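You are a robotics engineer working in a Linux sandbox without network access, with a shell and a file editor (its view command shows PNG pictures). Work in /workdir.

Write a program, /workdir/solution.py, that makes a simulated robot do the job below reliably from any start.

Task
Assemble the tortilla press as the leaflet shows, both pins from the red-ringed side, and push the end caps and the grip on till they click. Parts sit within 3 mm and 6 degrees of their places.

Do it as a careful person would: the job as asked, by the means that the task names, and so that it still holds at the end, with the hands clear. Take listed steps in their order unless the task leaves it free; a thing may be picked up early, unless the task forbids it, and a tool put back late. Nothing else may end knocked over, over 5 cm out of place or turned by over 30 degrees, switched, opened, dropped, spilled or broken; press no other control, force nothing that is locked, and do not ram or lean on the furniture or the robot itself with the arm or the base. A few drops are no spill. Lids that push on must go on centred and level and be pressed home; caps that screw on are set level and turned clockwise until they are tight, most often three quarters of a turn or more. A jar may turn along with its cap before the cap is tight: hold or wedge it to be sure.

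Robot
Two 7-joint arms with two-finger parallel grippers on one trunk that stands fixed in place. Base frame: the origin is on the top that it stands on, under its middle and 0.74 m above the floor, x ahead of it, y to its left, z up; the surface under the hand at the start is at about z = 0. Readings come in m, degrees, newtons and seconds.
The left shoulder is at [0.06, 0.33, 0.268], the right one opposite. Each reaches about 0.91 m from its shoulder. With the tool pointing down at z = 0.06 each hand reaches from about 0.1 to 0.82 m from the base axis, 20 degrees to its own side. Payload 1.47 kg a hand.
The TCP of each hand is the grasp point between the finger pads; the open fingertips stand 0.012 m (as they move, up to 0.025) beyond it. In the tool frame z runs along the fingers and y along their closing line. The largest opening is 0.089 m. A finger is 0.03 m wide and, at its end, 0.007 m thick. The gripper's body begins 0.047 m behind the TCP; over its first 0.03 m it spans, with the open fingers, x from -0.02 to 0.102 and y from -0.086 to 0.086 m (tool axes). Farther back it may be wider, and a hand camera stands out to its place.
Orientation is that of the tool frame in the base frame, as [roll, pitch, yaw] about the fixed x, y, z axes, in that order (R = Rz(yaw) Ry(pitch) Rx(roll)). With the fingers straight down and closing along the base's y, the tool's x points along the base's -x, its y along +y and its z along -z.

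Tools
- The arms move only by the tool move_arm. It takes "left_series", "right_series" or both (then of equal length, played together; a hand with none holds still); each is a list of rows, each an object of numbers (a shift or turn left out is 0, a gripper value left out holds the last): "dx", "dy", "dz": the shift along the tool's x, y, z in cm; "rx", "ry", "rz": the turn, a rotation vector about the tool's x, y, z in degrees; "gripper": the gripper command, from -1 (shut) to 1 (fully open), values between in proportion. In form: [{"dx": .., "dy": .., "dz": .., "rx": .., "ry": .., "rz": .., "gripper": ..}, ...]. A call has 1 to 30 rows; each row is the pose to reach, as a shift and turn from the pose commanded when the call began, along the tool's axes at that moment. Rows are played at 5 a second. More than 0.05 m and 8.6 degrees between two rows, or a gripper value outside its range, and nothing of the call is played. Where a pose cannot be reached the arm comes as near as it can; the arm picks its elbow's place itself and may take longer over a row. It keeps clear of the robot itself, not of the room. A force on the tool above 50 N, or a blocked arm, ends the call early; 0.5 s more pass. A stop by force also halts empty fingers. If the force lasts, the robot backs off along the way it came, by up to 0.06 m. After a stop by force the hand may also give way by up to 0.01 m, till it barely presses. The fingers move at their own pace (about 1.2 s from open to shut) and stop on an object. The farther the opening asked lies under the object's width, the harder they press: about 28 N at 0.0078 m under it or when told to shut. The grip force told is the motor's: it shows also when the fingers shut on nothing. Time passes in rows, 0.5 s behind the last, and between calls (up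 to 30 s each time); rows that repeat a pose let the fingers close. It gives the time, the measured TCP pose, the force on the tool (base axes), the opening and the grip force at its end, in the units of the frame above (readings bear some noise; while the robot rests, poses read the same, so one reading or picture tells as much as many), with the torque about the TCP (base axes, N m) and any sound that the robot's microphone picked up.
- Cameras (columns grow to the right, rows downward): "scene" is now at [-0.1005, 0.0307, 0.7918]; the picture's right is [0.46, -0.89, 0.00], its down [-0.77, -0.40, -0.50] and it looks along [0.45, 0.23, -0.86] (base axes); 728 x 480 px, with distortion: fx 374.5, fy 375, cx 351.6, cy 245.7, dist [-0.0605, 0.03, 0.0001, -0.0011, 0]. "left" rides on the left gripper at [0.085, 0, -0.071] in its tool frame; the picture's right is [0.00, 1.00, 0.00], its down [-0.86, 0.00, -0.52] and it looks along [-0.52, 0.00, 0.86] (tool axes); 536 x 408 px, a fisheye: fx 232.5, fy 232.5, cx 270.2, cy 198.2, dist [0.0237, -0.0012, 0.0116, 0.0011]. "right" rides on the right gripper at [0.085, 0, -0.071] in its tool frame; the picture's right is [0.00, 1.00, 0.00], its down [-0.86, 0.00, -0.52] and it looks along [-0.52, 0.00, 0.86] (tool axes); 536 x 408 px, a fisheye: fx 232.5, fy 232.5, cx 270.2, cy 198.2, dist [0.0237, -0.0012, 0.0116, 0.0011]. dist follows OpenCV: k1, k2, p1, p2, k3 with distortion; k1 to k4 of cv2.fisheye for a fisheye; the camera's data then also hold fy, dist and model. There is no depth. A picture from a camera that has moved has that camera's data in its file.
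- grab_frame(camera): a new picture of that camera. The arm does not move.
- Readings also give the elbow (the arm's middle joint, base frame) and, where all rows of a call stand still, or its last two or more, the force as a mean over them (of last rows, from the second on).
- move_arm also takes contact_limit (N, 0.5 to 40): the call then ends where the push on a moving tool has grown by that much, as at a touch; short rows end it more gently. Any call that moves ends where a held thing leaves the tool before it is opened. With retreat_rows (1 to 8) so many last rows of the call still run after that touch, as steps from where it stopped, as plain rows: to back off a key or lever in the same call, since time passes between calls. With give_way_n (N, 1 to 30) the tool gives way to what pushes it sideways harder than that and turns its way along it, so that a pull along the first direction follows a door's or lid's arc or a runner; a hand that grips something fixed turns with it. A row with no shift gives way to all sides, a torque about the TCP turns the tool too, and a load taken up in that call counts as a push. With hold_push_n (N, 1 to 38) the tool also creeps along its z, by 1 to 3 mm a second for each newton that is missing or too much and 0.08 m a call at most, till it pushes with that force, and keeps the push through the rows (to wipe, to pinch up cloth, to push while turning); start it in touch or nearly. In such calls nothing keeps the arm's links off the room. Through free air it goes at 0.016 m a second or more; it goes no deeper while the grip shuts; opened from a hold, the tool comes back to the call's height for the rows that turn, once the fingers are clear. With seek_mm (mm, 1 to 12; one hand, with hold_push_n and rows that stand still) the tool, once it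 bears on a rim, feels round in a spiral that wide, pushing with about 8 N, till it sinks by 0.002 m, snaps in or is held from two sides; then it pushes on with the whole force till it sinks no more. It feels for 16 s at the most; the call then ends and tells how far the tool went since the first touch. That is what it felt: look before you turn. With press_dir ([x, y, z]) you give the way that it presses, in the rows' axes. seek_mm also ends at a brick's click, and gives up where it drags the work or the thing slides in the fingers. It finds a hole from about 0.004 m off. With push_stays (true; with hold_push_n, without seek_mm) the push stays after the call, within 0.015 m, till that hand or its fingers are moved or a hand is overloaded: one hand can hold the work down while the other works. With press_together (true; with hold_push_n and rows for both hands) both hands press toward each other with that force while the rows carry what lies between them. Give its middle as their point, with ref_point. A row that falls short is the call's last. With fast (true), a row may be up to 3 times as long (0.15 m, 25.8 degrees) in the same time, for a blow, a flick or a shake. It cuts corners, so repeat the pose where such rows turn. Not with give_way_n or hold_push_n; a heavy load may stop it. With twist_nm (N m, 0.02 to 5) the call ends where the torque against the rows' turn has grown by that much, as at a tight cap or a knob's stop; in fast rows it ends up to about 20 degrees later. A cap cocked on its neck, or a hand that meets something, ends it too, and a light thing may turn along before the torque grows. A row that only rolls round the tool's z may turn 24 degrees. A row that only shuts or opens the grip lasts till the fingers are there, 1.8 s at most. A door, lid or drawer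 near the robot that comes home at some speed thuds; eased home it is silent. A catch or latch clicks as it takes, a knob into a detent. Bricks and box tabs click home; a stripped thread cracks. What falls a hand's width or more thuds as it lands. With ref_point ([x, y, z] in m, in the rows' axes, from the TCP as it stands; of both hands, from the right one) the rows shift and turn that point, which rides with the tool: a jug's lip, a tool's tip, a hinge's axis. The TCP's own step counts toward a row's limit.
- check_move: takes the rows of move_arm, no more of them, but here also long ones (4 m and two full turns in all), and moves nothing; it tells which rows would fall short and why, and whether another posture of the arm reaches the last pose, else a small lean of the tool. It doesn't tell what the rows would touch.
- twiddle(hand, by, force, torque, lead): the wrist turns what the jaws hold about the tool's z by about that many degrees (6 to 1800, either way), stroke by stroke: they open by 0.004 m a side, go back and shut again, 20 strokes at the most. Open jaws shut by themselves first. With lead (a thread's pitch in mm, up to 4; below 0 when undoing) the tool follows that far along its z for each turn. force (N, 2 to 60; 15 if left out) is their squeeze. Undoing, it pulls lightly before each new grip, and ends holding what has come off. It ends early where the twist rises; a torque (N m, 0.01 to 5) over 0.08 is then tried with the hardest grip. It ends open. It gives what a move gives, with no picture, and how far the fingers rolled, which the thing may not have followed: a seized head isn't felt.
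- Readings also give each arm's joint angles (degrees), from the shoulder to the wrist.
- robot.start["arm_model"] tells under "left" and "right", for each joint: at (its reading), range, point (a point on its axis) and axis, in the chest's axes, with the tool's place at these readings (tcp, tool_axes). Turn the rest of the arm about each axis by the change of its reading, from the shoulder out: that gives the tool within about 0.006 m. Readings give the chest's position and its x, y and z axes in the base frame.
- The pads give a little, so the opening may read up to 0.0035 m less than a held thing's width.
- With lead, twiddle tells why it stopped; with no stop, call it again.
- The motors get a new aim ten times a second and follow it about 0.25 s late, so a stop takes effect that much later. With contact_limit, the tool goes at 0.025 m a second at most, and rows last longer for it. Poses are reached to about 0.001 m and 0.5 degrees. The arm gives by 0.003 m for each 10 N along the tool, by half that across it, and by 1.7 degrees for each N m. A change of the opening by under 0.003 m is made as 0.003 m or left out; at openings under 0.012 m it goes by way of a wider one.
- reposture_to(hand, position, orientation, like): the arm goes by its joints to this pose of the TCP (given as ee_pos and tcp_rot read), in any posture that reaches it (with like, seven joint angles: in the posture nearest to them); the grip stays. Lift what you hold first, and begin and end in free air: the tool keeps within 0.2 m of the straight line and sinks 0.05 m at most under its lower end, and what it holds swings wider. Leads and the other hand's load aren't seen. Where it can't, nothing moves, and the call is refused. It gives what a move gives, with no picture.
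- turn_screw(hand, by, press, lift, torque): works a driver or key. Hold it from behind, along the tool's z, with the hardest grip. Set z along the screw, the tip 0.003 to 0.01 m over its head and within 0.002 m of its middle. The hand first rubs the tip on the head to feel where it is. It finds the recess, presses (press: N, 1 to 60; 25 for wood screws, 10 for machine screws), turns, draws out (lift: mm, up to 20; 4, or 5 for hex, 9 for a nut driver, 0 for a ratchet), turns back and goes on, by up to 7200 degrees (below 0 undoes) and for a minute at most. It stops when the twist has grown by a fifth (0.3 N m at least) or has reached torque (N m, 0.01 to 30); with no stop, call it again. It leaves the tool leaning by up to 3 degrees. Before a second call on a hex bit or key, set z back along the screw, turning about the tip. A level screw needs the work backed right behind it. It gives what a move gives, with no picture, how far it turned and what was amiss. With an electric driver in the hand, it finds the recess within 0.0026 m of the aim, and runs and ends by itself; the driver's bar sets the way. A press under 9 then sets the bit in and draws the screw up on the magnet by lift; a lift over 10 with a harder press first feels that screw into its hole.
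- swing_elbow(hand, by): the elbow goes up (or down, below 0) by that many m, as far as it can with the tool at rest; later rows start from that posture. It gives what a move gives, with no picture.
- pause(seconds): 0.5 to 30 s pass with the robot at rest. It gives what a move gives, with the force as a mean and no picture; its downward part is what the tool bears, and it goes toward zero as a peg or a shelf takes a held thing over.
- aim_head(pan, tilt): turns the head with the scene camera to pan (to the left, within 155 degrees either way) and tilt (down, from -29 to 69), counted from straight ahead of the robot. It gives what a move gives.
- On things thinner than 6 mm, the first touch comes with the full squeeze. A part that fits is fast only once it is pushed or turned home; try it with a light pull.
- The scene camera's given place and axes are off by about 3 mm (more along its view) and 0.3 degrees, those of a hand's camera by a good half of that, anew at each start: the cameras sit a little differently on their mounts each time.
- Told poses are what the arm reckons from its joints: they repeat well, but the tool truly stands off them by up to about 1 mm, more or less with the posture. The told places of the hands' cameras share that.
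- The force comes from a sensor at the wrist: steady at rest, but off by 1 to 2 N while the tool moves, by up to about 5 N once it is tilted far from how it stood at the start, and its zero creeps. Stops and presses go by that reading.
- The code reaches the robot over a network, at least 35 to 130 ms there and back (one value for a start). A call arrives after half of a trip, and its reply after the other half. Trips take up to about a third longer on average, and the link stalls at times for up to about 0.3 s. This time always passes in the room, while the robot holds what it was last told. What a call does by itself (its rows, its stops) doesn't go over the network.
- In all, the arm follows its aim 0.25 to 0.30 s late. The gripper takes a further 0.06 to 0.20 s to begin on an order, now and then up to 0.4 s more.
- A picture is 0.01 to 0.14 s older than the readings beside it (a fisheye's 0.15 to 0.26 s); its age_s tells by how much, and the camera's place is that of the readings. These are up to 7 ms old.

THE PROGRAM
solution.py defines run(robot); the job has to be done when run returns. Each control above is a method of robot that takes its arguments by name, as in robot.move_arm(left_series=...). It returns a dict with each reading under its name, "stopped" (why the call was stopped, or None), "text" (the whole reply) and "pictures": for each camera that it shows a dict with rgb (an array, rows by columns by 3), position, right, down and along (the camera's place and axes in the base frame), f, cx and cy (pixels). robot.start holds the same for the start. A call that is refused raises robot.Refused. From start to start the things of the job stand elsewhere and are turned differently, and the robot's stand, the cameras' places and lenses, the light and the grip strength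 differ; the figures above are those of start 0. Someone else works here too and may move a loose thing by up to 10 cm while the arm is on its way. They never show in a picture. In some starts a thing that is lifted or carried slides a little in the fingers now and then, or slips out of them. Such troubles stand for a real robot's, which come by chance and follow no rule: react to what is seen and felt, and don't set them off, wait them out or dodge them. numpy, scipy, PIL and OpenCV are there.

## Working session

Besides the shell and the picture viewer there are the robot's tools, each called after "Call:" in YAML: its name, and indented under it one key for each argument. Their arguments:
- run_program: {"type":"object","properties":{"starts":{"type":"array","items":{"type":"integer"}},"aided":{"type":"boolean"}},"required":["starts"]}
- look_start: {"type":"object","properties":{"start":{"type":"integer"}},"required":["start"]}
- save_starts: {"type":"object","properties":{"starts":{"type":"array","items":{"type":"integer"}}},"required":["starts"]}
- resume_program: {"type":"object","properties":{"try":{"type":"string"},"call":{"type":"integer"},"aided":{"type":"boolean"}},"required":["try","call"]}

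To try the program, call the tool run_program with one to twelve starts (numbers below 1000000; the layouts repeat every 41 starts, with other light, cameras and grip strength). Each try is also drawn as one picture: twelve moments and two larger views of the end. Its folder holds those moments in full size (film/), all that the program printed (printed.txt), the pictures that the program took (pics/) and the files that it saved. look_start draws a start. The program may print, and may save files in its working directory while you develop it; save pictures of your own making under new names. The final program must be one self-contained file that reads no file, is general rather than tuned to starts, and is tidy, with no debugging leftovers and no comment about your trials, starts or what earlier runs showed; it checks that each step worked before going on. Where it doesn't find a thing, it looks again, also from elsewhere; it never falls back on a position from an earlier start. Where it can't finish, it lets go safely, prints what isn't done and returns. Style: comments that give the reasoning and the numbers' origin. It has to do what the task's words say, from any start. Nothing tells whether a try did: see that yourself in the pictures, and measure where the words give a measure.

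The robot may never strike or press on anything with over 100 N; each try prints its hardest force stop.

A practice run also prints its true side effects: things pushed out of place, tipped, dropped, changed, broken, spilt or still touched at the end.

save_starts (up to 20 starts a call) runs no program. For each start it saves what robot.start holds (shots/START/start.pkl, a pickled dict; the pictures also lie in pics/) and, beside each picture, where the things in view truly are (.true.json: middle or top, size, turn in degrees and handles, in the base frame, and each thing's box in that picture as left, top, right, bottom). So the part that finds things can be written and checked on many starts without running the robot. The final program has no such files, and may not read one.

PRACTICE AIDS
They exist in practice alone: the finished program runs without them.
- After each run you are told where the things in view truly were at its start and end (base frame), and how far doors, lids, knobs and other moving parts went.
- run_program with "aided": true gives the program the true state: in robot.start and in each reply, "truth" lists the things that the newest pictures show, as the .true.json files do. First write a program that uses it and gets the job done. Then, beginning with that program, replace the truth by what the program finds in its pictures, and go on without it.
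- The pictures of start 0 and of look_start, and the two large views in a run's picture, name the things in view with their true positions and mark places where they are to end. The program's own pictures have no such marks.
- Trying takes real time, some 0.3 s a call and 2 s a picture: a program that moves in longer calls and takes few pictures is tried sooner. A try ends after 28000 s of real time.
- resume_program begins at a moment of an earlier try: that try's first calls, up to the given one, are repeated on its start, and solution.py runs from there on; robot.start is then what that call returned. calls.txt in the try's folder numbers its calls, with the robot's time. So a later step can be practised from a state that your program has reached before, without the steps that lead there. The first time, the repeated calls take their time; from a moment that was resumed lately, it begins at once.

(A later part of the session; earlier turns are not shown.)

```bash
cd /workdir && cat src/h_arm.py src/i_plan.py
```

```text
# ----------------------------------------------------------------------------
# Moving the arms
# ----------------------------------------------------------------------------

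class Link:
    """The robot's calls and its latest readings."""

    def __init__(self, robot):
        self.robot, self.readings, self.heard = robot, dict(robot.start), ""

    def call(self, name, **arguments):
        try:
            reply = getattr(self.robot, name)(**arguments)
        except self.robot.Refused as refusal:
            raise Mishap(f"{name} was refused: {refusal}") from None
        self.readings.update(reply)
        self.heard += reply.get("heard") or ""
        return reply


class Arm:
    """One arm. Rows count from the commanded pose, which is carried along in `pose`: readings are
    noisier than the arm's moves, so they only take over where a move didn't end as asked."""

    BLOCKED = 1e4       # the cost of a way on which something would be touched

    def __init__(self, link, room, side):
        self.link, self.room, self.side = link, room, side
        # The other arm; what this one holds; where its last slide began; where it last met something unforeseen.
        self.other = self.load = self.way_out = self.met = None
        self.gripping = False
        self.pose = self.measured

    def reading(self, name):
        return self.link.readings[f"{self.side}_{name}"]

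    @property
    def measured(self):
        return pose(self.reading("ee_pos"), Rotation.from_euler("xyz", self.reading("tcp_rot"), True).as_matrix())

    @property
    def opening(self):
        return self.reading("opening")

    @property
    def push(self):
        return float(np.linalg.norm(self.reading("wrist_force")))

    @property
    def posture(self):
        return Posture(self.side, self.pose, self.opening, self.reading("elbow"))

    @property
    def elbow_room(self):
        return self.room.elbow_room(self.posture)[0]

    @property
    def wound(self):
        """Whether the arm should be unwound, which only an empty one can be."""
        return abs(self.reading("joint angles")[2]) > 100 and not self.gripping

    def rows(self, poses, opening=None):
        rows = []
        for D in inv(self.pose) @ np.array(poses):
            values = np.r_[100 * D[:3, 3], np.degrees(rotvec(D))].tolist()
            rows.append(dict(zip(("dx", "dy", "dz", "rx", "ry", "rz"), values)))
            if opening is not None:
                rows[-1]["gripper"] = float(np.clip(2 * opening / OPEN - 1, -1, 1))
        return {f"{self.side}_series": rows}

    def follow(self, poses, opening=None, **options):
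        """Plays the poses and tells whether the tool got to the last one."""
        for k in range(0, len(poses), 30):
            batch = poses[k:k + 30]
            reply = self.link.call("move_arm", **self.rows(batch, opening), **options)
            # Under load the arm gives by up to 0.6 mm and 0.1 degrees for each newton.
            distance, angle = gap(self.measured, batch[-1])
            arrived = not reply["stopped"] and distance < 0.006 + 0.6 * MM * self.push and angle < 3 + 0.1 * self.push
            way, self.pose = [self.pose, *batch], batch[-1] if arrived else self.measured
            if self.load and self.opening < self.load.kind.width - 5 * MM:
                self.lose(way)
            if not arrived:
                if not reply["stopped"]:
                    self.room.missed[self.side].append(poses[-1])
                return False
        return True

    def lose(self, way):
        """The hand stops only when the empty jaws have shut, some 6 mm a row. The load fell that much earlier."""
        part, self.load, self.gripping = self.load, None, False
        row = np.argmin([gap(T, self.pose)[0] for T in way]) - round(part.kind.width / 0.006)
        T = way[max(row, 0)] @ part.offset
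        part.put(part.kind.lying(*apply(T, part.kind.middle)[:2], yaw_of(T)))
        part.inspected = False
        raise Mishap(f"the {part.name} slipped out of the fingers")

    def line(self, goal, step=0.02, **options):
        """Straight to the goal. Its repeat lets the arm, which lags, come to rest before a picture."""
        return self.follow(steps(self.pose, goal, step) + [goal], **options)

    def descend(self, goal, force):
        """Level to above the goal, then down to it, unless something is in the way."""
        above = moved(goal, max(self.pose[2, 3] - goal[2, 3] - 0.005, 0) * UP)
        poses = steps(self.pose, above, 0.005) + steps(above, goal, 0.005) + [goal]
        if self.follow(poses, contact_limit=force) or gap(self.pose, goal)[0] < 0.0025:
            return True
        self.met = self.pose[:3, 3]
        return False

    def lift(self, height):
        return self.line(moved(self.pose, height * UP))

    def caught(self):
        """Whether the load is held down: a light pull upward meets resistance within 7 mm."""
        start = self.pose
        free = self.line(moved(start, 0.007 * UP), 0.001, contact_limit=3.5)
        self.line(start, 0.002)
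        return not free

    def draw_back(self):
        """Back to where a slide began. Tells whether the load came along freely."""
        start, self.way_out = self.way_out, None
        return start is None or self.line(start, 0.004, contact_limit=10)

    def ease(self):
        """Gives way to what the hand pushes against, so that the arm doesn't spring when it lets go."""
        for _ in range(3):
            if self.push > 3:
                self.line(moved(self.pose, 0.5 * MM * np.array(self.reading("wrist_force"))), 0.004)

    def grip(self):
        self.follow([self.pose], 0)
        self.follow([self.pose])
        self.gripping = True
        return self.opening

    def release(self, opening):
        if self.load:
            self.load.put(self.load.pose)
        self.load, self.gripping, self.way_out = None, False, None
        self.follow([self.pose], opening)

    def polar(self, T, roll):
        """Radius, bearing and height from the arm's foot, and twist, lean and tilt. Moving evenly in these
        goes round the foot and winds the last joint the way that it can."""
        tilt, lean, yaw = Rotation.from_matrix((T @ turn("x", 180))[:3, :3]).as_euler("xyz", True)
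        out = T[:2, 3] - SHOULDER[self.side][:2]
        return np.array([np.hypot(*out), heading(out), T[2, 3], roll + wrap(yaw - heading(out) - roll), lean, tilt])

    def unpolar(self, radius, bearing, z, twist, lean=0, tilt=0):
        return flat(*SHOULDER[self.side][:2], bearing, z) @ upright((radius, 0, 0), twist, lean) @ turn("x", tilt)

    def detours(self, a, b):
        """Stations (as in `polar`) from a to b, by way of several heights and radii."""
        for rise, radius in itertools.product((None, 0, 0.04, 0.09, 0.15, 0.22), (None, 0.32, 0.45)):
            ups = [a.copy(), b.copy()]
            for up in ups:
                up[2] = up[2] if rise is None else max(a[2], b[2]) + rise
                if radius:
                    up[0], up[4] = radius, up[4] if self.load else 0
            yield np.array([a, *ups, b])

    def way(self, stations):
        """The tool's poses through the stations, at every half row."""
        way = [self.pose]
        for p, q in zip(stations, stations[1:]):
            d = q - p
            length = np.linalg.norm((d[0], np.radians(d[1]) * max(p[0], q[0]), d[2]))
            count = 2 * int(np.ceil(max(length / 0.035, np.linalg.norm((d[1] + d[3], d[4], d[5])) / 7.5)))
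            way += [self.unpolar(*(p + d * (k + 1) / count)) for k in range(count)]
        return way

    def route(self, goal, openings, avoid):
        """A short way to the goal that keeps its distance. If none of the plain detours is good,
        the best of them is bent about at random, and each bend that helps is kept."""
        a = self.polar(self.pose, self.reading("joint angles")[6] * (1 if self.side == "left" else -1))
        b = self.polar(goal, Posture(self.side, goal).roll[0])
        if abs(a[3] + wrap(b[3] - a[3])) < 188:
            b[3] = a[3] + wrap(b[3] - a[3])
        best, chosen, chance = np.inf, None, np.random.default_rng(len(self.room.missed[self.side]))

        def bends():
            for tried in range(500):
                if best < 50 + tried / 3:
                    return
                stations = np.vstack([a, np.linspace(*chosen[1:3], 5), b]) if len(chosen) == 4 else chosen.copy()
                hump = np.exp(-((np.arange(5) - chance.uniform(0, 4)) / chance.uniform(0.5, 2)) ** 2)
                stations[1:-1] += hump[:, None] * chance.normal(0, (0.04, 8, 0.04, 20, 0 if self.load else 8, 0))
                yield stations

        for stations in itertools.chain(self.detours(a, b), bends()):
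            way = self.way(stations)
            if len(way) / 2 < best:
                cost = len(way) / 2 + self.risk(way, openings, avoid)
                if cost < best:
                    best, chosen = cost, stations
        if best >= self.BLOCKED:
            self.room.missed[self.side].append(goal)
            raise Mishap(f"the {self.side} arm has no free way")
        return self.way(chosen)[2::2] + [goal]

    def risk(self, way, openings, avoid):
        """A way should keep 25 mm off everything and 10 mm inside the reach, except near its ends.
        What it lacks of that is counted in rows."""
        postures = [Posture(self.side, way, opening) for opening in openings]
        free = np.min([self.room.clearance(posture, (), self.load, self.other.load) for posture in postures], 0)
        if avoid:
            free = np.minimum(free, apart(postures[-1].balls(), self.other.posture.balls())[:, 0] - 0.02)
        risk, blocked, grown = 0, False, 0.005 * np.arange(len(way))
        for margin, wanted in ((free, 0.025), (postures[0].slack(), 0.01)):
            eased = np.minimum(margin[0] + grown, margin[-1] + grown[::-1])
            blocked |= (margin < np.minimum(eased - 0.012, 0.002)).any()
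            lacking = np.maximum(np.minimum(eased, wanted) - margin, 0)
            risk += 2500 * lacking.max() + 50 * lacking.sum()
        return risk + blocked * self.BLOCKED

    def go(self, goal, opening=None, then=()):
        """Through free air to the goal. The other arm steps aside, also for the poses to come.
        If this one winds itself up on the way, it is unwound and sets out anew, twice at most."""
        for last in (False, False, True):
            with contextlib.suppress(Mishap):
                self.unwind()
            # The fingers move on the way: open, they reach wider, and half shut, they reach lower.
            least, most = sorted((self.opening, opening or self.opening))
            poses = self.route(goal, np.linspace(least, most, 1 + round((most - least) / 0.025)), self.other.gripping)
            swept = Posture(self.side, poses[::2] + [goal] + list(then), most).balls()
            if not self.other.gripping and apart(swept, self.other.posture.balls()).min() < 0.05:
                self.other.retire(swept, (0.26, 0.36), (0.16, 0.28))
            if self.travel(poses, opening, halt_if_wound=not (last or self.wound)):
                return

    def travel(self, poses, opening=None, halt_if_wound=False):
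        """Turning swings the elbow out by up to 35 mm a row, where the planning doesn't expect it. So a way is
        gone in legs of eight rows at most, and fewer near the wall, and the elbow is raised again after each."""
        while len(poses):
            had = self.elbow_room
            leg = np.array_split(poses, np.ceil(len(poses) / int(np.clip(1 + had / 0.035, 1, 8))))[0]
            arrived, poses = self.follow(leg, opening), poses[len(leg):]
            # In free air the sensor shows up to 5 N of error, and the plate's 5 N of weight.
            touched = self.link.readings["stopped"] or self.push > (13 if self.load else 8)
            natural = Posture(self.side, self.pose)
            astray = natural.elbow[0] - self.reading("elbow")
            if np.linalg.norm(astray) > (0.06 if self.elbow_room < 0.04 else 0.1) and abs(natural.roll[0]) < 160:
                self.link.call("swing_elbow", hand=self.side, by=float(abs(astray[2]) + 0.01))
            if touched:
                self.met = self.pose[:3, 3]
                raise Mishap(f"the {self.side} hand met something on its way")
            if len(poses) and self.elbow_room < min(had, 0):
                self.room.missed[self.side].append(poses[-1])
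                raise Mishap(f"the {self.side} elbow came too near the wall")
            if len(poses) and halt_if_wound and self.wound:
                return False
        if not arrived:
            raise Mishap(f"the {self.side} hand didn't get where it should")
        return True

    def retire(self, swept, radii, heights):
        """Goes to a free place nearby, at one of the radii and heights, away from what the other arm sweeps."""
        twist, outward = np.clip(self.posture.roll[0], -90, 90), np.sign(SHOULDER[self.side][1])
        # Farther inward than 60 degrees, the hand would be shut in behind the camera's pole.
        places = np.array([self.unpolar(radius, outward * bearing, z, twist)
                           for radius in radii for bearing in range(-60, 136, 15) for z in heights])
        free = apart(Posture(self.side, places, self.opening).balls(), swept).min(1)
        cost = (self.room.strain(self.side, places, self.opening) + 10 * ramp(free, 0.1)
                + np.linalg.norm(places[:, :3, 3] - self.pose[:3, 3], axis=1))
        for k in np.argsort(cost)[:min(12, np.isfinite(cost).sum())]:
            with contextlib.suppress(Mishap):
                return self.travel(self.route(places[k], [self.opening], True))
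        raise Mishap(f"the {self.side} arm can't make way")

    def unwind(self):
        """While the upper arm stands upright, joints 1 and 3 may turn against each other, and end up half
        a turn off, near their ends. There (389 mm out, 160 mm up) they can be turned back with the hand still."""
        if self.wound:
            self.retire(self.other.posture.balls(), [0.389], [0.16])
            self.link.call("swing_elbow", hand=self.side, by=0.2)
            first, _, third, *others = self.reading("joint angles")
            self.link.call("reposture_to", hand=self.side, position=self.reading("ee_pos"),
                           orientation=self.reading("tcp_rot"), like=[wrap(first + third), 0, 0, *others])
            self.pose = self.measured


# ----------------------------------------------------------------------------
# Planning: which hand and grasp for each step, and where the press has to stand for them
# ----------------------------------------------------------------------------

HOVER = 0.05 * UP       # above a grasp: the fingertips are then clear of all loose parts


class Seat:
    """Where a part belongs in the press's frame, and where it stands off before it goes in (mm)."""

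    def __init__(self, kind, place, stand_off, yaw=0):
        self.kind, self.pose = kind, pose(np.array(place) * MM) @ turn("z", yaw)
        self.stand_off = np.array(stand_off) * MM
        # It arrives with its underside at 85 mm, clear of the tall ears' 72 mm.
        self.arrival = self.stand_off + UP * (0.085 - self.pose[2, 3] - self.stand_off[2] - kind.shape.low[2])

    def at(self, T):
        """The same seat, aimed for a little otherwise."""
        seat = copy.copy(self)
        seat.pose = T
        return seat

    def outward(self, press):
        return press[:3, :3] @ self.stand_off

    def holds(self, part):
        """Whether the part is in the seat, with a margin for the measuring to the 3 mm and 6 degrees allowed."""
        off = apply(part.offset, self.kind.middle) - apply(self.pose, self.kind.middle)
        return np.hypot(*off[:2]) < 2.3 * MM and gap(part.offset, self.pose)[1] < 4

    def way(self, press):
        return np.array([press @ moved(self.pose, by) for by in (self.arrival, self.stand_off, 0 * UP, HOVER)])


LINER_SEAT = Seat(LINERS, (0, 0, 24), (0, 0, 10))
PLATE_SEAT = Seat(PLATES, (0, 0, 28), (0, 0, 26))
LEVER_SEAT = Seat(LEVERS, (0, 115, 62), (0, 0, 24))
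GRIP_SEAT = Seat(GRIPS, (0, -59, 62), (0, -68, 0), 90)
PIN_SEATS = [Seat(PINS, np.add(hinge, (22.7, 0, 0.3)), (68, 0, 0)) for hinge in (HINGE, PIVOT)]
CAP_SEATS = [Seat(CAPS, np.add(hinge, (-23, 0, -0.3)), (-22, 0, 0)) for hinge in (HINGE, PIVOT)]
SEATS = [LINER_SEAT, PLATE_SEAT, LEVER_SEAT, GRIP_SEAT] + PIN_SEATS + CAP_SEATS

# Tool poses in the press's frame: the wide open jaws over a pin's head and its cap; the jaws on
# a tall ear, to hold the press; the jaws on the far tongue, to draw it along.
SQUEEZES = [grasps(hinge, [90, -90], (0, 12, -12, 24, -24), 9, 83) for hinge in (HINGE, PIVOT)]
HOLDS = [G for x in (26, -26) for G in grasps(np.add(PIVOT, (x, 0, 0)), [0, 180], (0, 12, -12, 24), 8, 21)]
TOWS = grasps((0, 112, 19), [90, -90], [0], 7, 44)
HOLD_OPENING, TOW_OPENING = 0.035, 0.062


def leaning(poses):
    """A cost for the fingers' lean: upright grasps have the most pad on the part."""
    return 4 * (1 + np.asarray(poses)[..., 2, 2])


class Planner:
    def __init__(self, room):
        self.room = room

    def picking(self, side, part, grasps, places):
        """The cost of gripping the part, per place where it might lie and per grasp."""
        poses = np.reshape(places, (-1, 1, 4, 4)) @ np.array(grasps)
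        strain = self.room.strain(side, [poses, pose(HOVER) @ poses], part.kind.opening,
                                  [part, self.room.rest] + (self.room.press if part.carrier else [])).max(0)
        if part.carrier is self.room.base and part.kind is LEVERS:
            # Fallen onto the press, the lever may lie so close to the rib or an ear that no finger fits between.
            strain += self.room.strain(side, pose(0.006 * UP) @ poses, part.kind.opening, [part])
        return strain + leaning(grasps)

    def seating(self, side, seat):
        """The cost of bringing a part to its seat, per fitting grasp."""
        poses = seat.way(self.room.base.pose)[:, None] @ np.array(seat.kind.fitting)
        cost = self.room.strain(side, poses, seat.kind.opening, self.room.press).max(0)
        if seat is GRIP_SEAT and np.isfinite(cost).any():
            cost += self.holding(side, poses[2]).min(1)
        return cost

    def working(self, side, tools, opening):
        """The cost of each of the tool poses at the press."""
        poses = self.room.base.pose @ np.array(tools)
        return self.room.strain(side, [poses, pose(HOVER) @ poses], opening, self.room.press).max(0) + leaning(tools)

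    def holding(self, side, poses):
        """The cost of each hold for the other hand, per pose of this one."""
        other = OTHER[side]
        free = apart(Posture(side, poses, GRIPS.opening).balls(),
                     Posture(other, self.room.base.pose @ np.array(HOLDS), HOLD_OPENING).balls()) - 0.03
        return self.working(other, HOLDS, HOLD_OPENING) + np.where(free > 0, ramp(free, 0.04), np.inf)

    def direct(self, part, seat):
        """The ways to take the part straight to its seat, as (cost, side, grasp), the best first."""
        ways = []
        for side in SHOULDER:
            costs = self.picking(side, part, part.kind.fitting, part.pose)[0] + self.seating(side, seat)
            ways += [(cost, side, G) for cost, G in zip(costs, part.kind.fitting) if np.isfinite(cost)]
        return sorted(ways, key=lambda way: way[0])

    def spots(self, part):
        """Free places on the table for the part, the nearest first."""
        table = self.room.table
        places = np.array([table.frame @ part.kind.lying(x, y, yaw)
                           for x in np.arange(-table.half[0], table.half[0], 0.05)
                           for y in np.arange(-table.half[1], table.half[1], 0.05) for yaw in range(0, 360, 45)])
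        places = places[np.argsort(np.linalg.norm(places[:, :2, 3] - part.pose[:2, 3], axis=1))]
        for batch in np.array_split(places, 20):
            hulls = part.shape.hull @ batch[:, :3, :3].transpose(0, 2, 1) + batch[:, None, :3, 3]
            free = batch[self.room.distance(hulls, [part]).min(1) > 0.035]
            if len(free):
                yield free

    def resting_place(self, side, part):
        """Where to put the load down: where it came from, or else nearby."""
        G = [inv(part.offset)]
        if part.home is not None and self.picking(side, part, G, pose(0.004 * UP) @ part.home).min() < 4:
            return part.home
        for places in self.spots(part):
            costs = self.picking(side, part, G, pose(0.006 * UP) @ places)[:, 0]
            if costs.min() < leaning(part.offset) + 0.5:
                return places[costs.argmin()]
        raise Mishap(f"there is no room to lay the {part.name} down")

    def lay_aside(self, part, seat, holds):
        """Where to lay the part with one of the holds (cost, side, grasp), so that it can go
        straight to its seat from there. Gives (cost, side, grasp, place), or None."""
        seating, best = {side: self.seating(side, seat) for side in SHOULDER}, (np.inf,)
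        for rank, places in enumerate(self.spots(part)):
            if best[0] < 0.1 * rank + min(hold[0] for hold in holds) + min(map(min, seating.values())) + 0.2:
                break
            onward = np.min([(self.picking(side, part, part.kind.fitting, places) + seating[side]).min(1)
                             for side in SHOULDER], 0)
            places, onward = places[np.isfinite(onward)], onward[np.isfinite(onward)]
            for cost, side, G in holds if len(places) else ():
                costs = cost + 0.1 * rank + onward + self.picking(side, part, [G], places)[:, 0]
                if costs.min() < best[0]:
                    best = costs.min(), side, G, places[costs.argmin()]
        return best if np.isfinite(best[0]) else None

    def handover(self, side, part):
        """A free spot over which the other hand can take the lever by its other flanks, both hands leaning
        by 45 degrees. Gives the two tool poses and the lever's pose as the other hand has it."""
        G, other, opening = inv(part.offset), OTHER[side], part.kind.opening
        # The fingers are 30 mm wide; they keep 25 or 35 mm apart on the bar.
        y = apply(G, 0.02 * UP)[1] / MM
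        takes = [H for by in (55, 65) for H in grasps((0, y - by if y > -100 else y + by, 0), [90, -90], [0], 5, 12)]
        best = (np.inf,)
        for places in self.spots(part):
            for roll, H, height in itertools.product((45, -45), takes, (0.1, 0.16)):
                held, taken = (pose(height * UP) @ places @ turn("y", angle) for angle in (-roll, roll))
                costs = self.room.strain(side, held @ G, opening) + self.room.strain(
                    other, [taken @ H, taken @ H @ shift(z=-0.05)], opening).max(0)
                for k in np.argsort(costs)[:3]:
                    giving, taking = held[k] @ G, taken[k] @ H
                    if costs[k] < best[0] and apart(Posture(side, giving, opening).balls(),
                                                    Posture(other, taking, opening).balls()) > 0.01:
                        best = costs[k], giving, taking, taken[k]
            if best[0] < 0.5:
                break
        if not np.isfinite(best[0]):
            raise Mishap("the hands can't meet to turn the lever")
        return best[1:]

    def holds(self, part):
        """All the ways to lift the part, as (cost, side, grasp), the best first."""
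        grasps = part.kind.grasps + (part.kind.spare if part.carrier else [])
        ways = [(cost, side, G) for side in SHOULDER
                for cost, G in zip(self.picking(side, part, grasps, part.pose)[0], grasps)]
        return sorted((way for way in ways if np.isfinite(way[0])), key=lambda way: way[0])

    def remaining(self, place, pickings, limit):
        """The cost of the steps to come with the press at that place, or 4 mm off it: it shifts a little as it
        is worked on. Infinite if that is over the limit."""
        room, worst = self.room, 0
        for x, y in ((4, 0), (-4, 0), (0, 4), (0, -4)):
            with room.supposing():
                room.base.put(place @ shift(x * MM, y * MM))
                total = 0
                for k in (4, 6, 2, 5, 7, 3):
                    part, seat = room.parts[k], SEATS[k]
                    if part.carrier is None:
                        total += min((self.seating(side, seat) + pickings[part, side]).min() for side in SHOULDER)
                        part.put(room.base.pose @ seat.pose, room.base)
                    if part.kind is CAPS:
                        total += min(self.working(side, SQUEEZES[k - 6], OPEN).min() for side in SHOULDER)
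                    if total > limit:
                        return np.inf
            worst = max(worst, total)
        return worst

    def work_place(self):
        """If the arms can't do the rest well where the press stands: the side, the tool pose
        on the press and the press's poses on the way to a better place. Else None."""
        start = self.room.base.pose
        # A part that can't go straight to its seat has to be laid down between. A pin could roll away then.
        pickings = {(part, side): np.minimum(self.picking(side, part, part.kind.fitting, part.pose)[0],
                                             4 if part.kind is PINS else 0.5)
                    for part in self.room.parts[2:] for side in SHOULDER}
        best, way = self.remaining(start, pickings, np.inf), None
        moves = [(2 + 6 * np.hypot(x, y) + abs(yaw) / 60, moved(start @ turn("z", yaw), (x, y, 0)))
                 for x in np.arange(-0.2, 0.21, 0.04) for y in np.arange(-0.28, 0.29, 0.04)
                 for yaw in range(-90, 91, 15)]
        for cost, goal in sorted(moves, key=lambda move: move[0]):
            if cost >= best:
                break
            if not self.stands_free([goal]):
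                continue
            cost += self.remaining(goal, pickings, best - cost)
            if cost < best:
                strain, *tow = self.tow(goal)
                if cost + strain < best:
                    best, way = cost + strain, tow
        return way

    def stands_free(self, places):
        hull = np.vstack([apply(inv(self.room.base.pose) @ t.pose, t.shape.hull[::2]) for t in self.room.press])
        return self.room.distance(np.array([apply(T, hull) for T in places]), self.room.press).min() > 0.012

    def tow(self, goal):
        """Drawn by its far tongue, the press turns about a point 40 mm to the other side of its middle,
        like a cart. So it is turned, moved along its y and turned again; the jaws then bear no twist."""
        base, start, axle = self.room.base, self.room.base.pose, shift(0, -0.04, 0)
        a, b = start @ axle, goal @ axle
        course = wrap(2 * (heading(b[:2, 3] - a[:2, 3]) - heading(a[:2, 1]))) / 2 if gap(a, b)[0] > 0.01 else 0
        stations = [a, a @ turn("z", course), pose(b[:3, 3], (a @ turn("z", course))[:3, :3]), b]
        places = [start] + [T @ inv(axle) for A, B in zip(stations, stations[1:]) for T in steps(A, B, 0.01, 4)]
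        best = np.inf, None, None, places
        if self.stands_free(places[3::2]):
            for side, G in itertools.product(SHOULDER, TOWS):
                poses = np.array(places) @ G
                with self.room.supposing():
                    base.put(shift(0, 0, -1))
                    cost = self.room.strain(side, [poses, pose(HOVER) @ poses], TOW_OPENING).max()
                if cost < best[0] and np.ptp(Posture(side, poses).roll) < 180:
                    best = cost, side, G, places
        return best
```

```bash
cd /workdir && cat src/j_sight.py
```

```text
# ----------------------------------------------------------------------------
# Looking: finding the things, and measuring them again before each use
# ----------------------------------------------------------------------------

# The share of a thing's edges that must show where they should: to find it, and to know it again.
# Plain parts show nearly all of theirs; on the base, metal often stands against metal.
FOUND = {BASES: 0.45, PLATES: 0.6, LINERS: 0.75, LEVERS: 0.6, GRIPS: 0.75, PINS: 0.6, CAPS: 0.75}
KNOWN = {BASES: 0.45, PLATES: 0.6, LINERS: 0.7, LEVERS: 0.4, GRIPS: 0.7, PINS: 0.6, CAPS: 0.78}


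class Sight:
    def __init__(self, link, room, arms):
        self.link, self.room, self.arms = link, room, arms
        self.mounts = {side: np.eye(4) for side in arms}
        self.finger_views = {side: [] for side in arms}

    def look(self, camera):
        """A picture with its camera's true place, and with the robot's own body masked out.
        Its `near` twin is for what the hand holds, which nothing but that hand can hide."""
        data = self.link.call("grab_frame", camera=camera)["pictures"][camera]
        picture = Picture(data)
        if camera in self.arms:
            self.arms[camera].pose = picture.frame @ inv(CAMERA)
            self.calibrate(self.arms[camera], data)
            picture.frame = picture.frame @ self.mounts[camera]
            picture.cover(apply(self.arms[camera].pose, piece) for piece in hand_outline(self.arms[camera].opening))
        picture.near = copy.copy(picture)
        for arm in self.arms.values():
            middles, radii = arm.posture.balls()
            first = -6 if arm.side == camera else 0
            picture.cover_balls(middles[0, first:], radii[first:])
            picture.cover(apply(shift(*SHOULDER[arm.side][:2]), solid.corners) for solid in COLUMN.solids)
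        picture.cover(solid.corners for solid in POLE.solids)
        return picture

    def calibrate(self, arm, data):
        """The cameras sit up to 3 mm off on their mounts. The open fingers show by how much."""
        views, nominal = self.finger_views[arm.side], pose(CAMERA[:3, 3])
        if arm.opening > OPEN - 0.5 * MM and len(views) < 5:
            views.append(Picture(data, CAMERA))
            seen = Fit(FINGER_EDGES, nominal, views, (2, 2, 2, 0.17, 0.17, 0.17), 16).pose
            self.mounts[arm.side] = inv(CAMERA) @ nominal @ inv(seen) @ CAMERA

    def look_round(self):
        pictures = []
        for pan in (-45, 0, 45):
            self.link.call("aim_head", pan=pan, tilt=60)
            pictures.append(self.look("scene"))
        return pictures

    def view(self, points, normal, height):
        """Takes a hand that holds nothing large to where it sees the most of a face at these points, and looks."""
        options, aim = [], points.mean(0) * (1, 1, 0) + height * UP
        offsets = np.linspace(-1, 1, 5) * (0.08 + height)
        # The hands stay ahead of the robot's feet; between these and the camera's pole it is too tight.
        aim[0] = max(aim[0], 0.1)
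        poses = np.array([upright(aim + (x, y, 0), yaw) for x in offsets for y in offsets for yaw in range(0, 360, 30)
                          if aim[0] + x >= 0.1])
        for side, arm in self.arms.items():
            if arm.gripping and (arm.load is None or arm.load.kind in (LINERS, PLATES)):
                continue
            lens, posture, gain = copy.copy(self.finger_views[side][0]), Posture(side, poses), []
            lens.cover(hand_outline(OPEN))
            for T in poses:
                lens.frame = T @ CAMERA
                shown = lens.shows(lens.project(points), border=40) & ~POLE.hides(lens.frame[:3, 3], points)
                gain.append(np.mean(np.sqrt(lens.density(points, normal)) * shown))
            cost = (self.room.strain(side, poses, OPEN) + np.abs(posture.roll - arm.posture.roll[0]) / 400
                    + np.linalg.norm(poses[:, :3, 3] - arm.pose[:3, 3], axis=1) - 25 * (height + 0.07) * np.array(gain))
            if arm.other.gripping:
                cost += 2
                cost[apart(posture.balls(), arm.other.posture.balls())[:, 0] < 0.04] = np.inf
            options += [(c, side, T) for c, T, g in zip(cost, poses, gain) if np.isfinite(c) and g > 0]
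        for _ in range(4):
            if not options:
                break
            _, side, T = min(options, key=lambda option: option[0])
            with contextlib.suppress(Mishap):
                self.arms[side].go(T, None if self.arms[side].gripping else OPEN)
                return self.look(side)
            options = [option for option in options if option[1] != side or gap(option[2], T)[0] > 0.02]
        return None

    def fill_in(self, pictures, sought=None):
        """Adds the hands' views of those stretches of the table that the pictures miss or show too small:
        of the wide ones, or, for a thing that is still sought, of every nook."""
        room, table = self.room, self.room.table
        points = Plan([], table.frame, table.half, 0.01).points
        wanted = np.min([np.linalg.norm((points - s)[..., :2], axis=-1) for s in SHOULDER.values()], 0) < 0.75
        if sought:
            screens = self.screens([sought])
            wanted &= room.distance(points, [sought]) > 0.01
        else:
            screens = [(LEAFLET, room.leaflet.pose)]
            wanted &= room.distance(points, room.parts + [room.base, room.rest]) > 0.03
            wanted &= apply(inv(room.leaflet.pose), points)[..., 1] < 0
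        for _ in range(8 if sought else 5):
            # A cap needs some 6 pixels across to be noticed.
            wanted &= Plan(pictures, table.frame, table.half, 0.01, screens).density < 0.08
            if not ndimage.binary_erosion(wanted, np.ones((1, 1) if sought else (3, 3))).any():
                break
            unseen = ndimage.gaussian_filter(wanted.astype(float), 5) * wanted
            near = wanted & (np.linalg.norm(points - points.reshape(-1, 3)[unseen.argmax()], axis=-1) < 0.15)
            pictures = pictures + list(filter(None, [self.view(points[near][::3], UP, 0.2)]))
            wanted &= ~near
        return pictures

    def survey(self):
        room = self.room
        pictures = [self.look(side) for side in self.arms] + self.look_round()
        room.table = Table(pictures)
        room.leaflet.put(find_leaflet(pictures, room.table).pose)
        room.table.face(room.leaflet.pose)
        missing = self.search([room.base] + room.parts, self.fill_in(pictures))
        for thing in missing:
            self.find(thing)
        self.place_rest()

    def place_rest(self):
        """The rest, wood on wood, hardly shows. It stands under the shafts of the two pins, 59 mm apart."""
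        a, b = (part for part in self.room.parts if part.kind is PINS)
        if a.carrier is b.carrier is None and abs(np.linalg.norm(a.middle - b.middle) - 0.059) < 0.01:
            yaw = heading(a.middle - b.middle) + 90
            yaw += 180 * (abs(wrap(yaw - yaw_of(a.pose + b.pose))) > 90)
            self.room.rest.put(flat(*(a.middle + b.middle)[:2] / 2, yaw) @ pose(-PINS.middle))

    def screens(self, but):
        return [(t.shape, t.pose) for t in self.room.things if t not in but and t is not self.room.rest]

    def search(self, things, pictures, around=None):
        """Looks for things all over the table, or within 0.14 m of a point. Gives those not found."""
        room, missing = self.room, list(things)
        frame, half = room.table.frame, room.table.half + 0.05
        if around is not None:
            frame, half = shift(*around[:2]), (0.3, 0.3)
        # The large things go first, to be masked out for the small ones. The three discs look alike
        # from afar, so each disc goes to the thing whose edges it fits best.
        for kinds in ((BASES, PLATES, LINERS), (LEVERS,), (GRIPS,), (PINS,), (CAPS,)):
            offers, unknown = [], missing + [t for t in room.parts if t.carrier in missing]
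            for kind in kinds:
                if any(thing.kind is kind for thing in missing):
                    plan = Plan(pictures, frame @ shift(z=kind.level), half, screens=self.screens(unknown))
                    allowed = np.minimum(room.table.inside(plan.points),
                                         LEAFLET.distance(apply(inv(room.leaflet.pose), plan.points), 0.05)) > 0.02
                    if around is not None:
                        allowed &= np.linalg.norm((plan.points - around)[..., :2], axis=-1) < 0.14
                    offers += self.offers(kind, plan, allowed, pictures, self.screens(unknown))
            taken = []
            for _, kind, T in sorted(offers, key=lambda offer: -offer[0]):
                thing = next((t for t in missing if t.kind is kind), None)
                if thing and all(np.linalg.norm(apply(T, kind.middle) - t.middle) > 0.6 * t.kind.size for t in taken):
                    thing.put(T)
                    thing.inspected = kind in (LINERS, PLATES)
                    missing.remove(thing)
                    taken.append(thing)
        return missing

    def stances(self, kind, spot):
        """One view hardly tells a pin's height. It is on the rest, unless that is known to stand elsewhere."""
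        rest = self.room.rest
        if kind is PINS and (rest.offset is None or np.linalg.norm(
                np.abs(apply(inv(rest.pose), spot))[:2] - (0.008, 0.029)) < 0.02):
            return [1]
        return range(len(kind.stances))

    def offers(self, kind, plan, allowed, pictures, screens):
        """Fits at the likeliest places. The footprint of a pin's head or a cap doesn't tell its direction. A pin's
        head fits either way round, so the amount of its matching edges decides, not their share."""
        def fitted(T):
            return Fit(kind.shape, T, [picture], (6, 6, 0, 0, 0, 10), 16 if riders else 8, screens,
                       level(T @ pose(kind.middle)), riders)

        merit = Fit.evidence if kind is PINS else lambda fit: fit.score
        riders = self.room.riders if kind is BASES else ()
        all_round = {PINS: range(0, 360, 8), CAPS: range(0, 360, 30)}.get(kind)
        matches = plan.matches(kind.shape, kind.middle, kind.colour, allowed, 3, 360 if all_round else 6)
        for score, x, y, yaws in (match for match in matches if match[0] > 0.25):
            yaws = all_round or [*yaws[:3], yaws[0] + 180]
            if riders:
                # They blur the base's footprint, so its last pose and turns close to it are tried too.
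                yaws += [yaw_of(self.room.base.pose) + turned for turned in range(-20, 21, 10)]
            poses = [kind.lying(x, y, yaw, stance) for stance in self.stances(kind, (x, y, 0)) for yaw in yaws]
            poses += [self.room.base.pose] if riders else []
            picture = max(pictures, key=lambda p: Edges(p, kind.shape, poses[0], 1, screens).weight.sum())
            fit = max(map(fitted, poses), key=merit)
            fit = max(fit, fitted(kind.turned(fit.pose, 180)), key=merit)
            if fit.score > FOUND[kind]:
                yield score * fit.score, kind, fit.pose

    def search_near(self, thing, picture):
        """Whether the picture shows the thing near its last place. A large part may have fallen onto the press,
        and the press may have been moved meanwhile."""
        room, last = self.room, thing.pose
        beside_press = thing.kind in LARGE and np.linalg.norm((thing.middle - room.base.middle)[:2]) < 0.3
        found = not self.search([thing], [picture], thing.middle)
        if not beside_press or found and gap(thing.pose, room.settled(thing, thing.pose))[0] < 0.002:
            return found
        if not self.track_base(picture):
            with room.without(thing):
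                self.search([room.base], [picture], room.base.middle)
        return self.search_on_press(thing, picture, last) or found

    def search_on_press(self, part, picture, last):
        """Tries the ways in which the part can lie on the press within 6 cm and 15 degrees of its last pose."""
        def fitted(x, y, yaw, spread, reach):
            T = self.room.settled(part, kind.lying(x, y, yaw))
            return Fit(kind.shape, T, [picture], spread, reach, self.screens([part]), level(T @ pose(kind.middle)))

        kind, offsets = part.kind, np.arange(-0.06, 0.07, 0.02)
        fits = sorted((fitted(*apply(last, kind.middle)[:2] + (x, y), yaw_of(last) + turned, (10, 10, 0, 0, 0, 8), 16)
                       for x in offsets for y in offsets for turned in (0, 15, -15)), key=Fit.evidence)
        best = max((fitted(*apply(fit.pose, kind.middle)[:2], yaw_of(fit.pose), (5, 5, 2, 2, 2, 4), 8)
                    for fit in fits[-12:]), key=Fit.evidence)
        if best.score > KNOWN[kind]:
            raised = apply(best.pose, kind.middle)[2] - kind.stances[0][2, 3]
            part.put(best.pose, self.room.base if raised > 0.004 else None)
        return best.score > KNOWN[kind]

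    def find(self, thing, picture=None):
        """Finds a thing that isn't where it was: nearby first, then anywhere, from all sides."""
        thing.inspected = False
        if thing.offset is not None:
            if picture and not self.search([thing], [picture], thing.middle):
                return
            picture = self.view(thing.middle + 0.06 * ring("z", (0, 0, 0), 0, 1, 8), UP, 0.2)
            if picture and self.search_near(thing, picture):
                return
        pictures = self.fill_in(self.look_round())
        if self.search([thing], pictures) and self.search([thing], self.fill_in(pictures, thing)):
            raise Mishap(f"the {thing.name} is nowhere to be seen")

    def track(self, thing, picture, tight, loose, pivot=None, guesses=(), sure=0, doubt=None):
        """Measures a thing again. It is taken to be within `tight` of its last pose, unless it fits clearly
        better within `loose`: one view can't tell all freedoms apart. Guesses (pose, reach, the gain that they
        need) are tried while the score is poor or under `sure`, or if that pose was a rough one. Tells whether
        the thing is there, or None if too little of its place shows or the score lies in the range of `doubt`."""
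        on_metal = thing.kind is PLATES and thing.carrier is self.room.base
        screens, known = self.screens([thing]), KNOWN[BASES if on_metal else thing.kind]
        pivot = level(thing.pose @ pose(thing.kind.middle)) if pivot is None else pivot
        # Looking far for edges, a faint one may be taken over by a strong neighbour.
        near, far = (Fit(thing.shape, thing.pose, [picture], tight, reach, screens, pivot) for reach in (2, 6))
        best = far if far.score > near.score + 0.03 else near
        if best.count < 12:
            return None
        for T, reach, gain in itertools.chain([(thing.pose, 16, 0.05)], guesses):
            fit = Fit(thing.shape, T, [picture], loose, reach, screens, pivot)
            if fit.score > best.score + gain and fit.count > 0.5 * best.count:
                best = fit
            if best.score > max(known + 0.15, sure) and thing.inspected:
                break
        if doubt and doubt[0] < best.score < doubt[1]:
            return None
        if best.score > known:
            lying_lever = thing.kind is LEVERS and not isinstance(thing.carrier, Arm)
            thing.put(self.endwise(picture, best.pose, screens) if lying_lever else best.pose, thing.carrier)
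        return bool(best.score > known)

    def endwise(self, picture, T, screens):
        """The lever's long edges fit anywhere along it, and the gleam on its eye can pass for the bar's end.
        So it is slid along with only the edges across it counting. To move it takes 2.5 more of their samples."""
        def evidence(slid):
            edges = Edges(picture, LEVER, slid, 2, screens)
            crosswise = edges.weight * (np.abs(LEVER.tangents[edges.index, 1]) < 0.7)
            return crosswise @ (np.minimum(edges.pull(slid, 0.9)[2], 1) - 0.3)

        shifts = np.arange(-24, 25) * 0.75 * MM
        found = np.array([evidence(T @ shift(0, by)) for by in shifts])
        return T @ shift(0, shifts[found.argmax()]) if found.max() > found[22:27].max() + 2.5 else T

    def track_lying(self, part, picture):
        """On the table a lever scores over 0.85; moved along itself, it still gets 0.6 by its long edges."""
        slides = range(-120, 121, 15) if part.kind is LEVERS and part.carrier is None else ()
        guesses = ((part.pose @ shift(0, by * MM), 16, 0.05) for by in slides)
        return self.track(part, picture, (3, 3, 0, 0, 0, 4), (8, 8, 0, 0, 0, 10), guesses=guesses, sure=0.85)

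    def track_base(self, picture):
        """Once the plate hides most of the base, what lies on it helps to find it again."""
        base = self.room.base

        def guesses():
            yield Fit(BASE, base.pose, [picture], (8, 8, 0, 0, 0, 4), 16, self.screens(self.room.press),
                      riders=self.room.riders).pose, 8, 0.05
            for x, y, yaw in itertools.product((0, -0.006, 0.006), (0, -0.006, 0.006), (0, -2.5, 2.5)):
                yield base.pose @ flat(x, y, yaw), 4, 0.05

        # A plate held over it shades the few edges that still show, and the shadow's border may pass for one.
        # A base that has moved scores under 0.2.
        shaded = any(arm.load and arm.load.kind is PLATES for arm in self.arms.values())
        found = self.track(base, picture, (1.5, 1.5, 0.3, 0, 0, 0.5), (8, 8, 0.3, 0, 0, 4), guesses=guesses(),
                           doubt=(0.3, 0.7) if shaded else None)
        # It stands on the table; its measured height only takes up the camera's own error.
        base.put(flat(*base.pose[:2, 3], yaw_of(base.pose), np.clip(base.pose[2, 3], -0.8 * MM, 0.8 * MM)))
        return found

    def track_load(self, arm, picture):
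        """The jaws centre a part and square it, but between them its weight may make it tip, and a heavy one
        sink. From above that hardly shows on a narrow part, so there it is only believed on strong evidence."""
        part = arm.load
        pads = level(arm.pose @ shift(z=fingertip(arm.opening) - 0.008))
        tips = [0] if part.kind is CAPS else (0, 7, -7, 14, -14, 22, -22, 32)
        guesses = ((pads @ shift(z=-sunk * MM) @ turn("y", tipped) @ inv(pads) @ part.pose, 8, 0.1)
                   for tipped in tips for sunk in ((0, 6, 12) if part.kind in LARGE else [0]))
        # Flat flanks lie truer in the pads than a picture can tell.
        askew = 0 if part.kind in (PLATES, LINERS) else 0.5
        sinking, tipping = {CAPS: (6, 1.5), LEVERS: (1.5, 1), PINS: (1.5, 6)}.get(part.kind, (6, 6))
        tight, loose = (0.4, 0.3, 0.7, 0, 0.5, askew), (1, 0.5, sinking, 0, tipping, 2 * askew)
        if part.kind is PINS:
            # Its tip sinks by 1.3 mm a degree, and a good fit, which scores over 0.85, tells its slope to a degree.
            return self.track(part, picture.near, (1, 0.5, 1.5, 0, 4, 1), loose, pads, guesses, sure=0.85)
        return self.track(part, picture.near, tight, loose, pads, guesses)

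    def hole(self, picture, T):
        """How much darker the middle of the end face at T is than its rim; None if it doesn't show."""
        inner, outer = (apply(T, np.vstack([ring("x", (0, 0, 0), 0, r, 12) for r in radii]) * MM)
                        for radii in ((1, 2.5), (7, 8)))
        if T[:3, 0] @ unit(picture.frame[:3, 3] - T[:3, 3]) < 0.35 or not picture.shows(picture.project(outer)).all():
            return None
        inner, outer = (np.median(picture.sample(picture.tones, picture.project(p))[:, 0]) for p in (inner, outer))
        return 1 - (inner + 3) / (outer + 3)

    def roundness(self, picture, T):
        """How much the tone varies across the lever where its spigot would be: on the flat bar it doesn't."""
        points = [[(x, y, 5.5) for x in range(-3, 4)] for y in range(-222, -181, 5)]
        tones = picture.sample(picture.tones, picture.project(apply(T, np.array(points) * MM)))
        return np.median(np.linalg.norm(tones.std(1), axis=-1)) / (tones[..., 0].mean() + 20)

    def open_end(self, part, picture):
        """Caps and the grip are alike at both ends but for the hole, and a cap is about as long as it is thick.
        So each end is looked at in turn, till the hole shows: its middle is 0.4 to 0.8 darker than its rim."""
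        def refit(T):
            return Fit(part.shape, T, [picture], (2, 2, 0, 0, 0, 4), 8, self.screens([part])).pose

        ends = [refit(part.kind.turned(part.pose, a)) for a in ((0, 180, 90, 270) if part.kind is CAPS else (0, 180))]
        darkness = [self.hole(picture, T) for T in ends]
        for k, T in enumerate(ends):
            if darkness[k] is None and max(d or 0 for d in darkness) < 0.45:
                picture = self.view(T[None, :3, 3], T[:3, 0], 0.07)
                if picture:
                    ends[k] = refit(T)
                    darkness[k] = self.hole(picture, ends[k])
        return ends[int(np.argmax([0.25 if d is None else d for d in darkness]))]

    def inspect(self, part):
        """A close look, which also tells which end is which."""
        height = 0.06 + 0.4 * np.ptp(part.shape.hull, axis=0).max()
        for _ in range(3):
            picture = self.view(apply(part.pose, part.shape.hull), UP, height)
            before = part.middle
            if picture is None or not self.search_near(part, picture):
                self.find(part)
                picture = None
            elif np.linalg.norm(part.middle - before) < 0.03:
                break
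        if picture and part.kind in (CAPS, GRIPS):
            part.put(self.open_end(part, picture))
        elif picture and part.kind is LEVERS and part.carrier is None:
            part.put(max((part.pose, LEVERS.turned(part.pose, 180)), key=lambda T: self.roundness(picture, T)))
        elif picture and part.kind is BASES:
            self.track_base(picture)
        elif part.kind is PINS:
            self.place_rest()
        part.inspected = True

    def review(self, spot):
        """Where a hand has met something, the things within its girth and a move's 10 cm are in doubt."""
        for thing in [self.room.base] + self.room.parts:
            if thing.carrier is None and thing.offset is not None:
                if thing.shape.distance(apply(inv(thing.pose), spot[None]), 0)[0] < 0.18:
                    thing.inspected = False
                    if thing.kind is not BASES:
                        self.inspect(thing)
```

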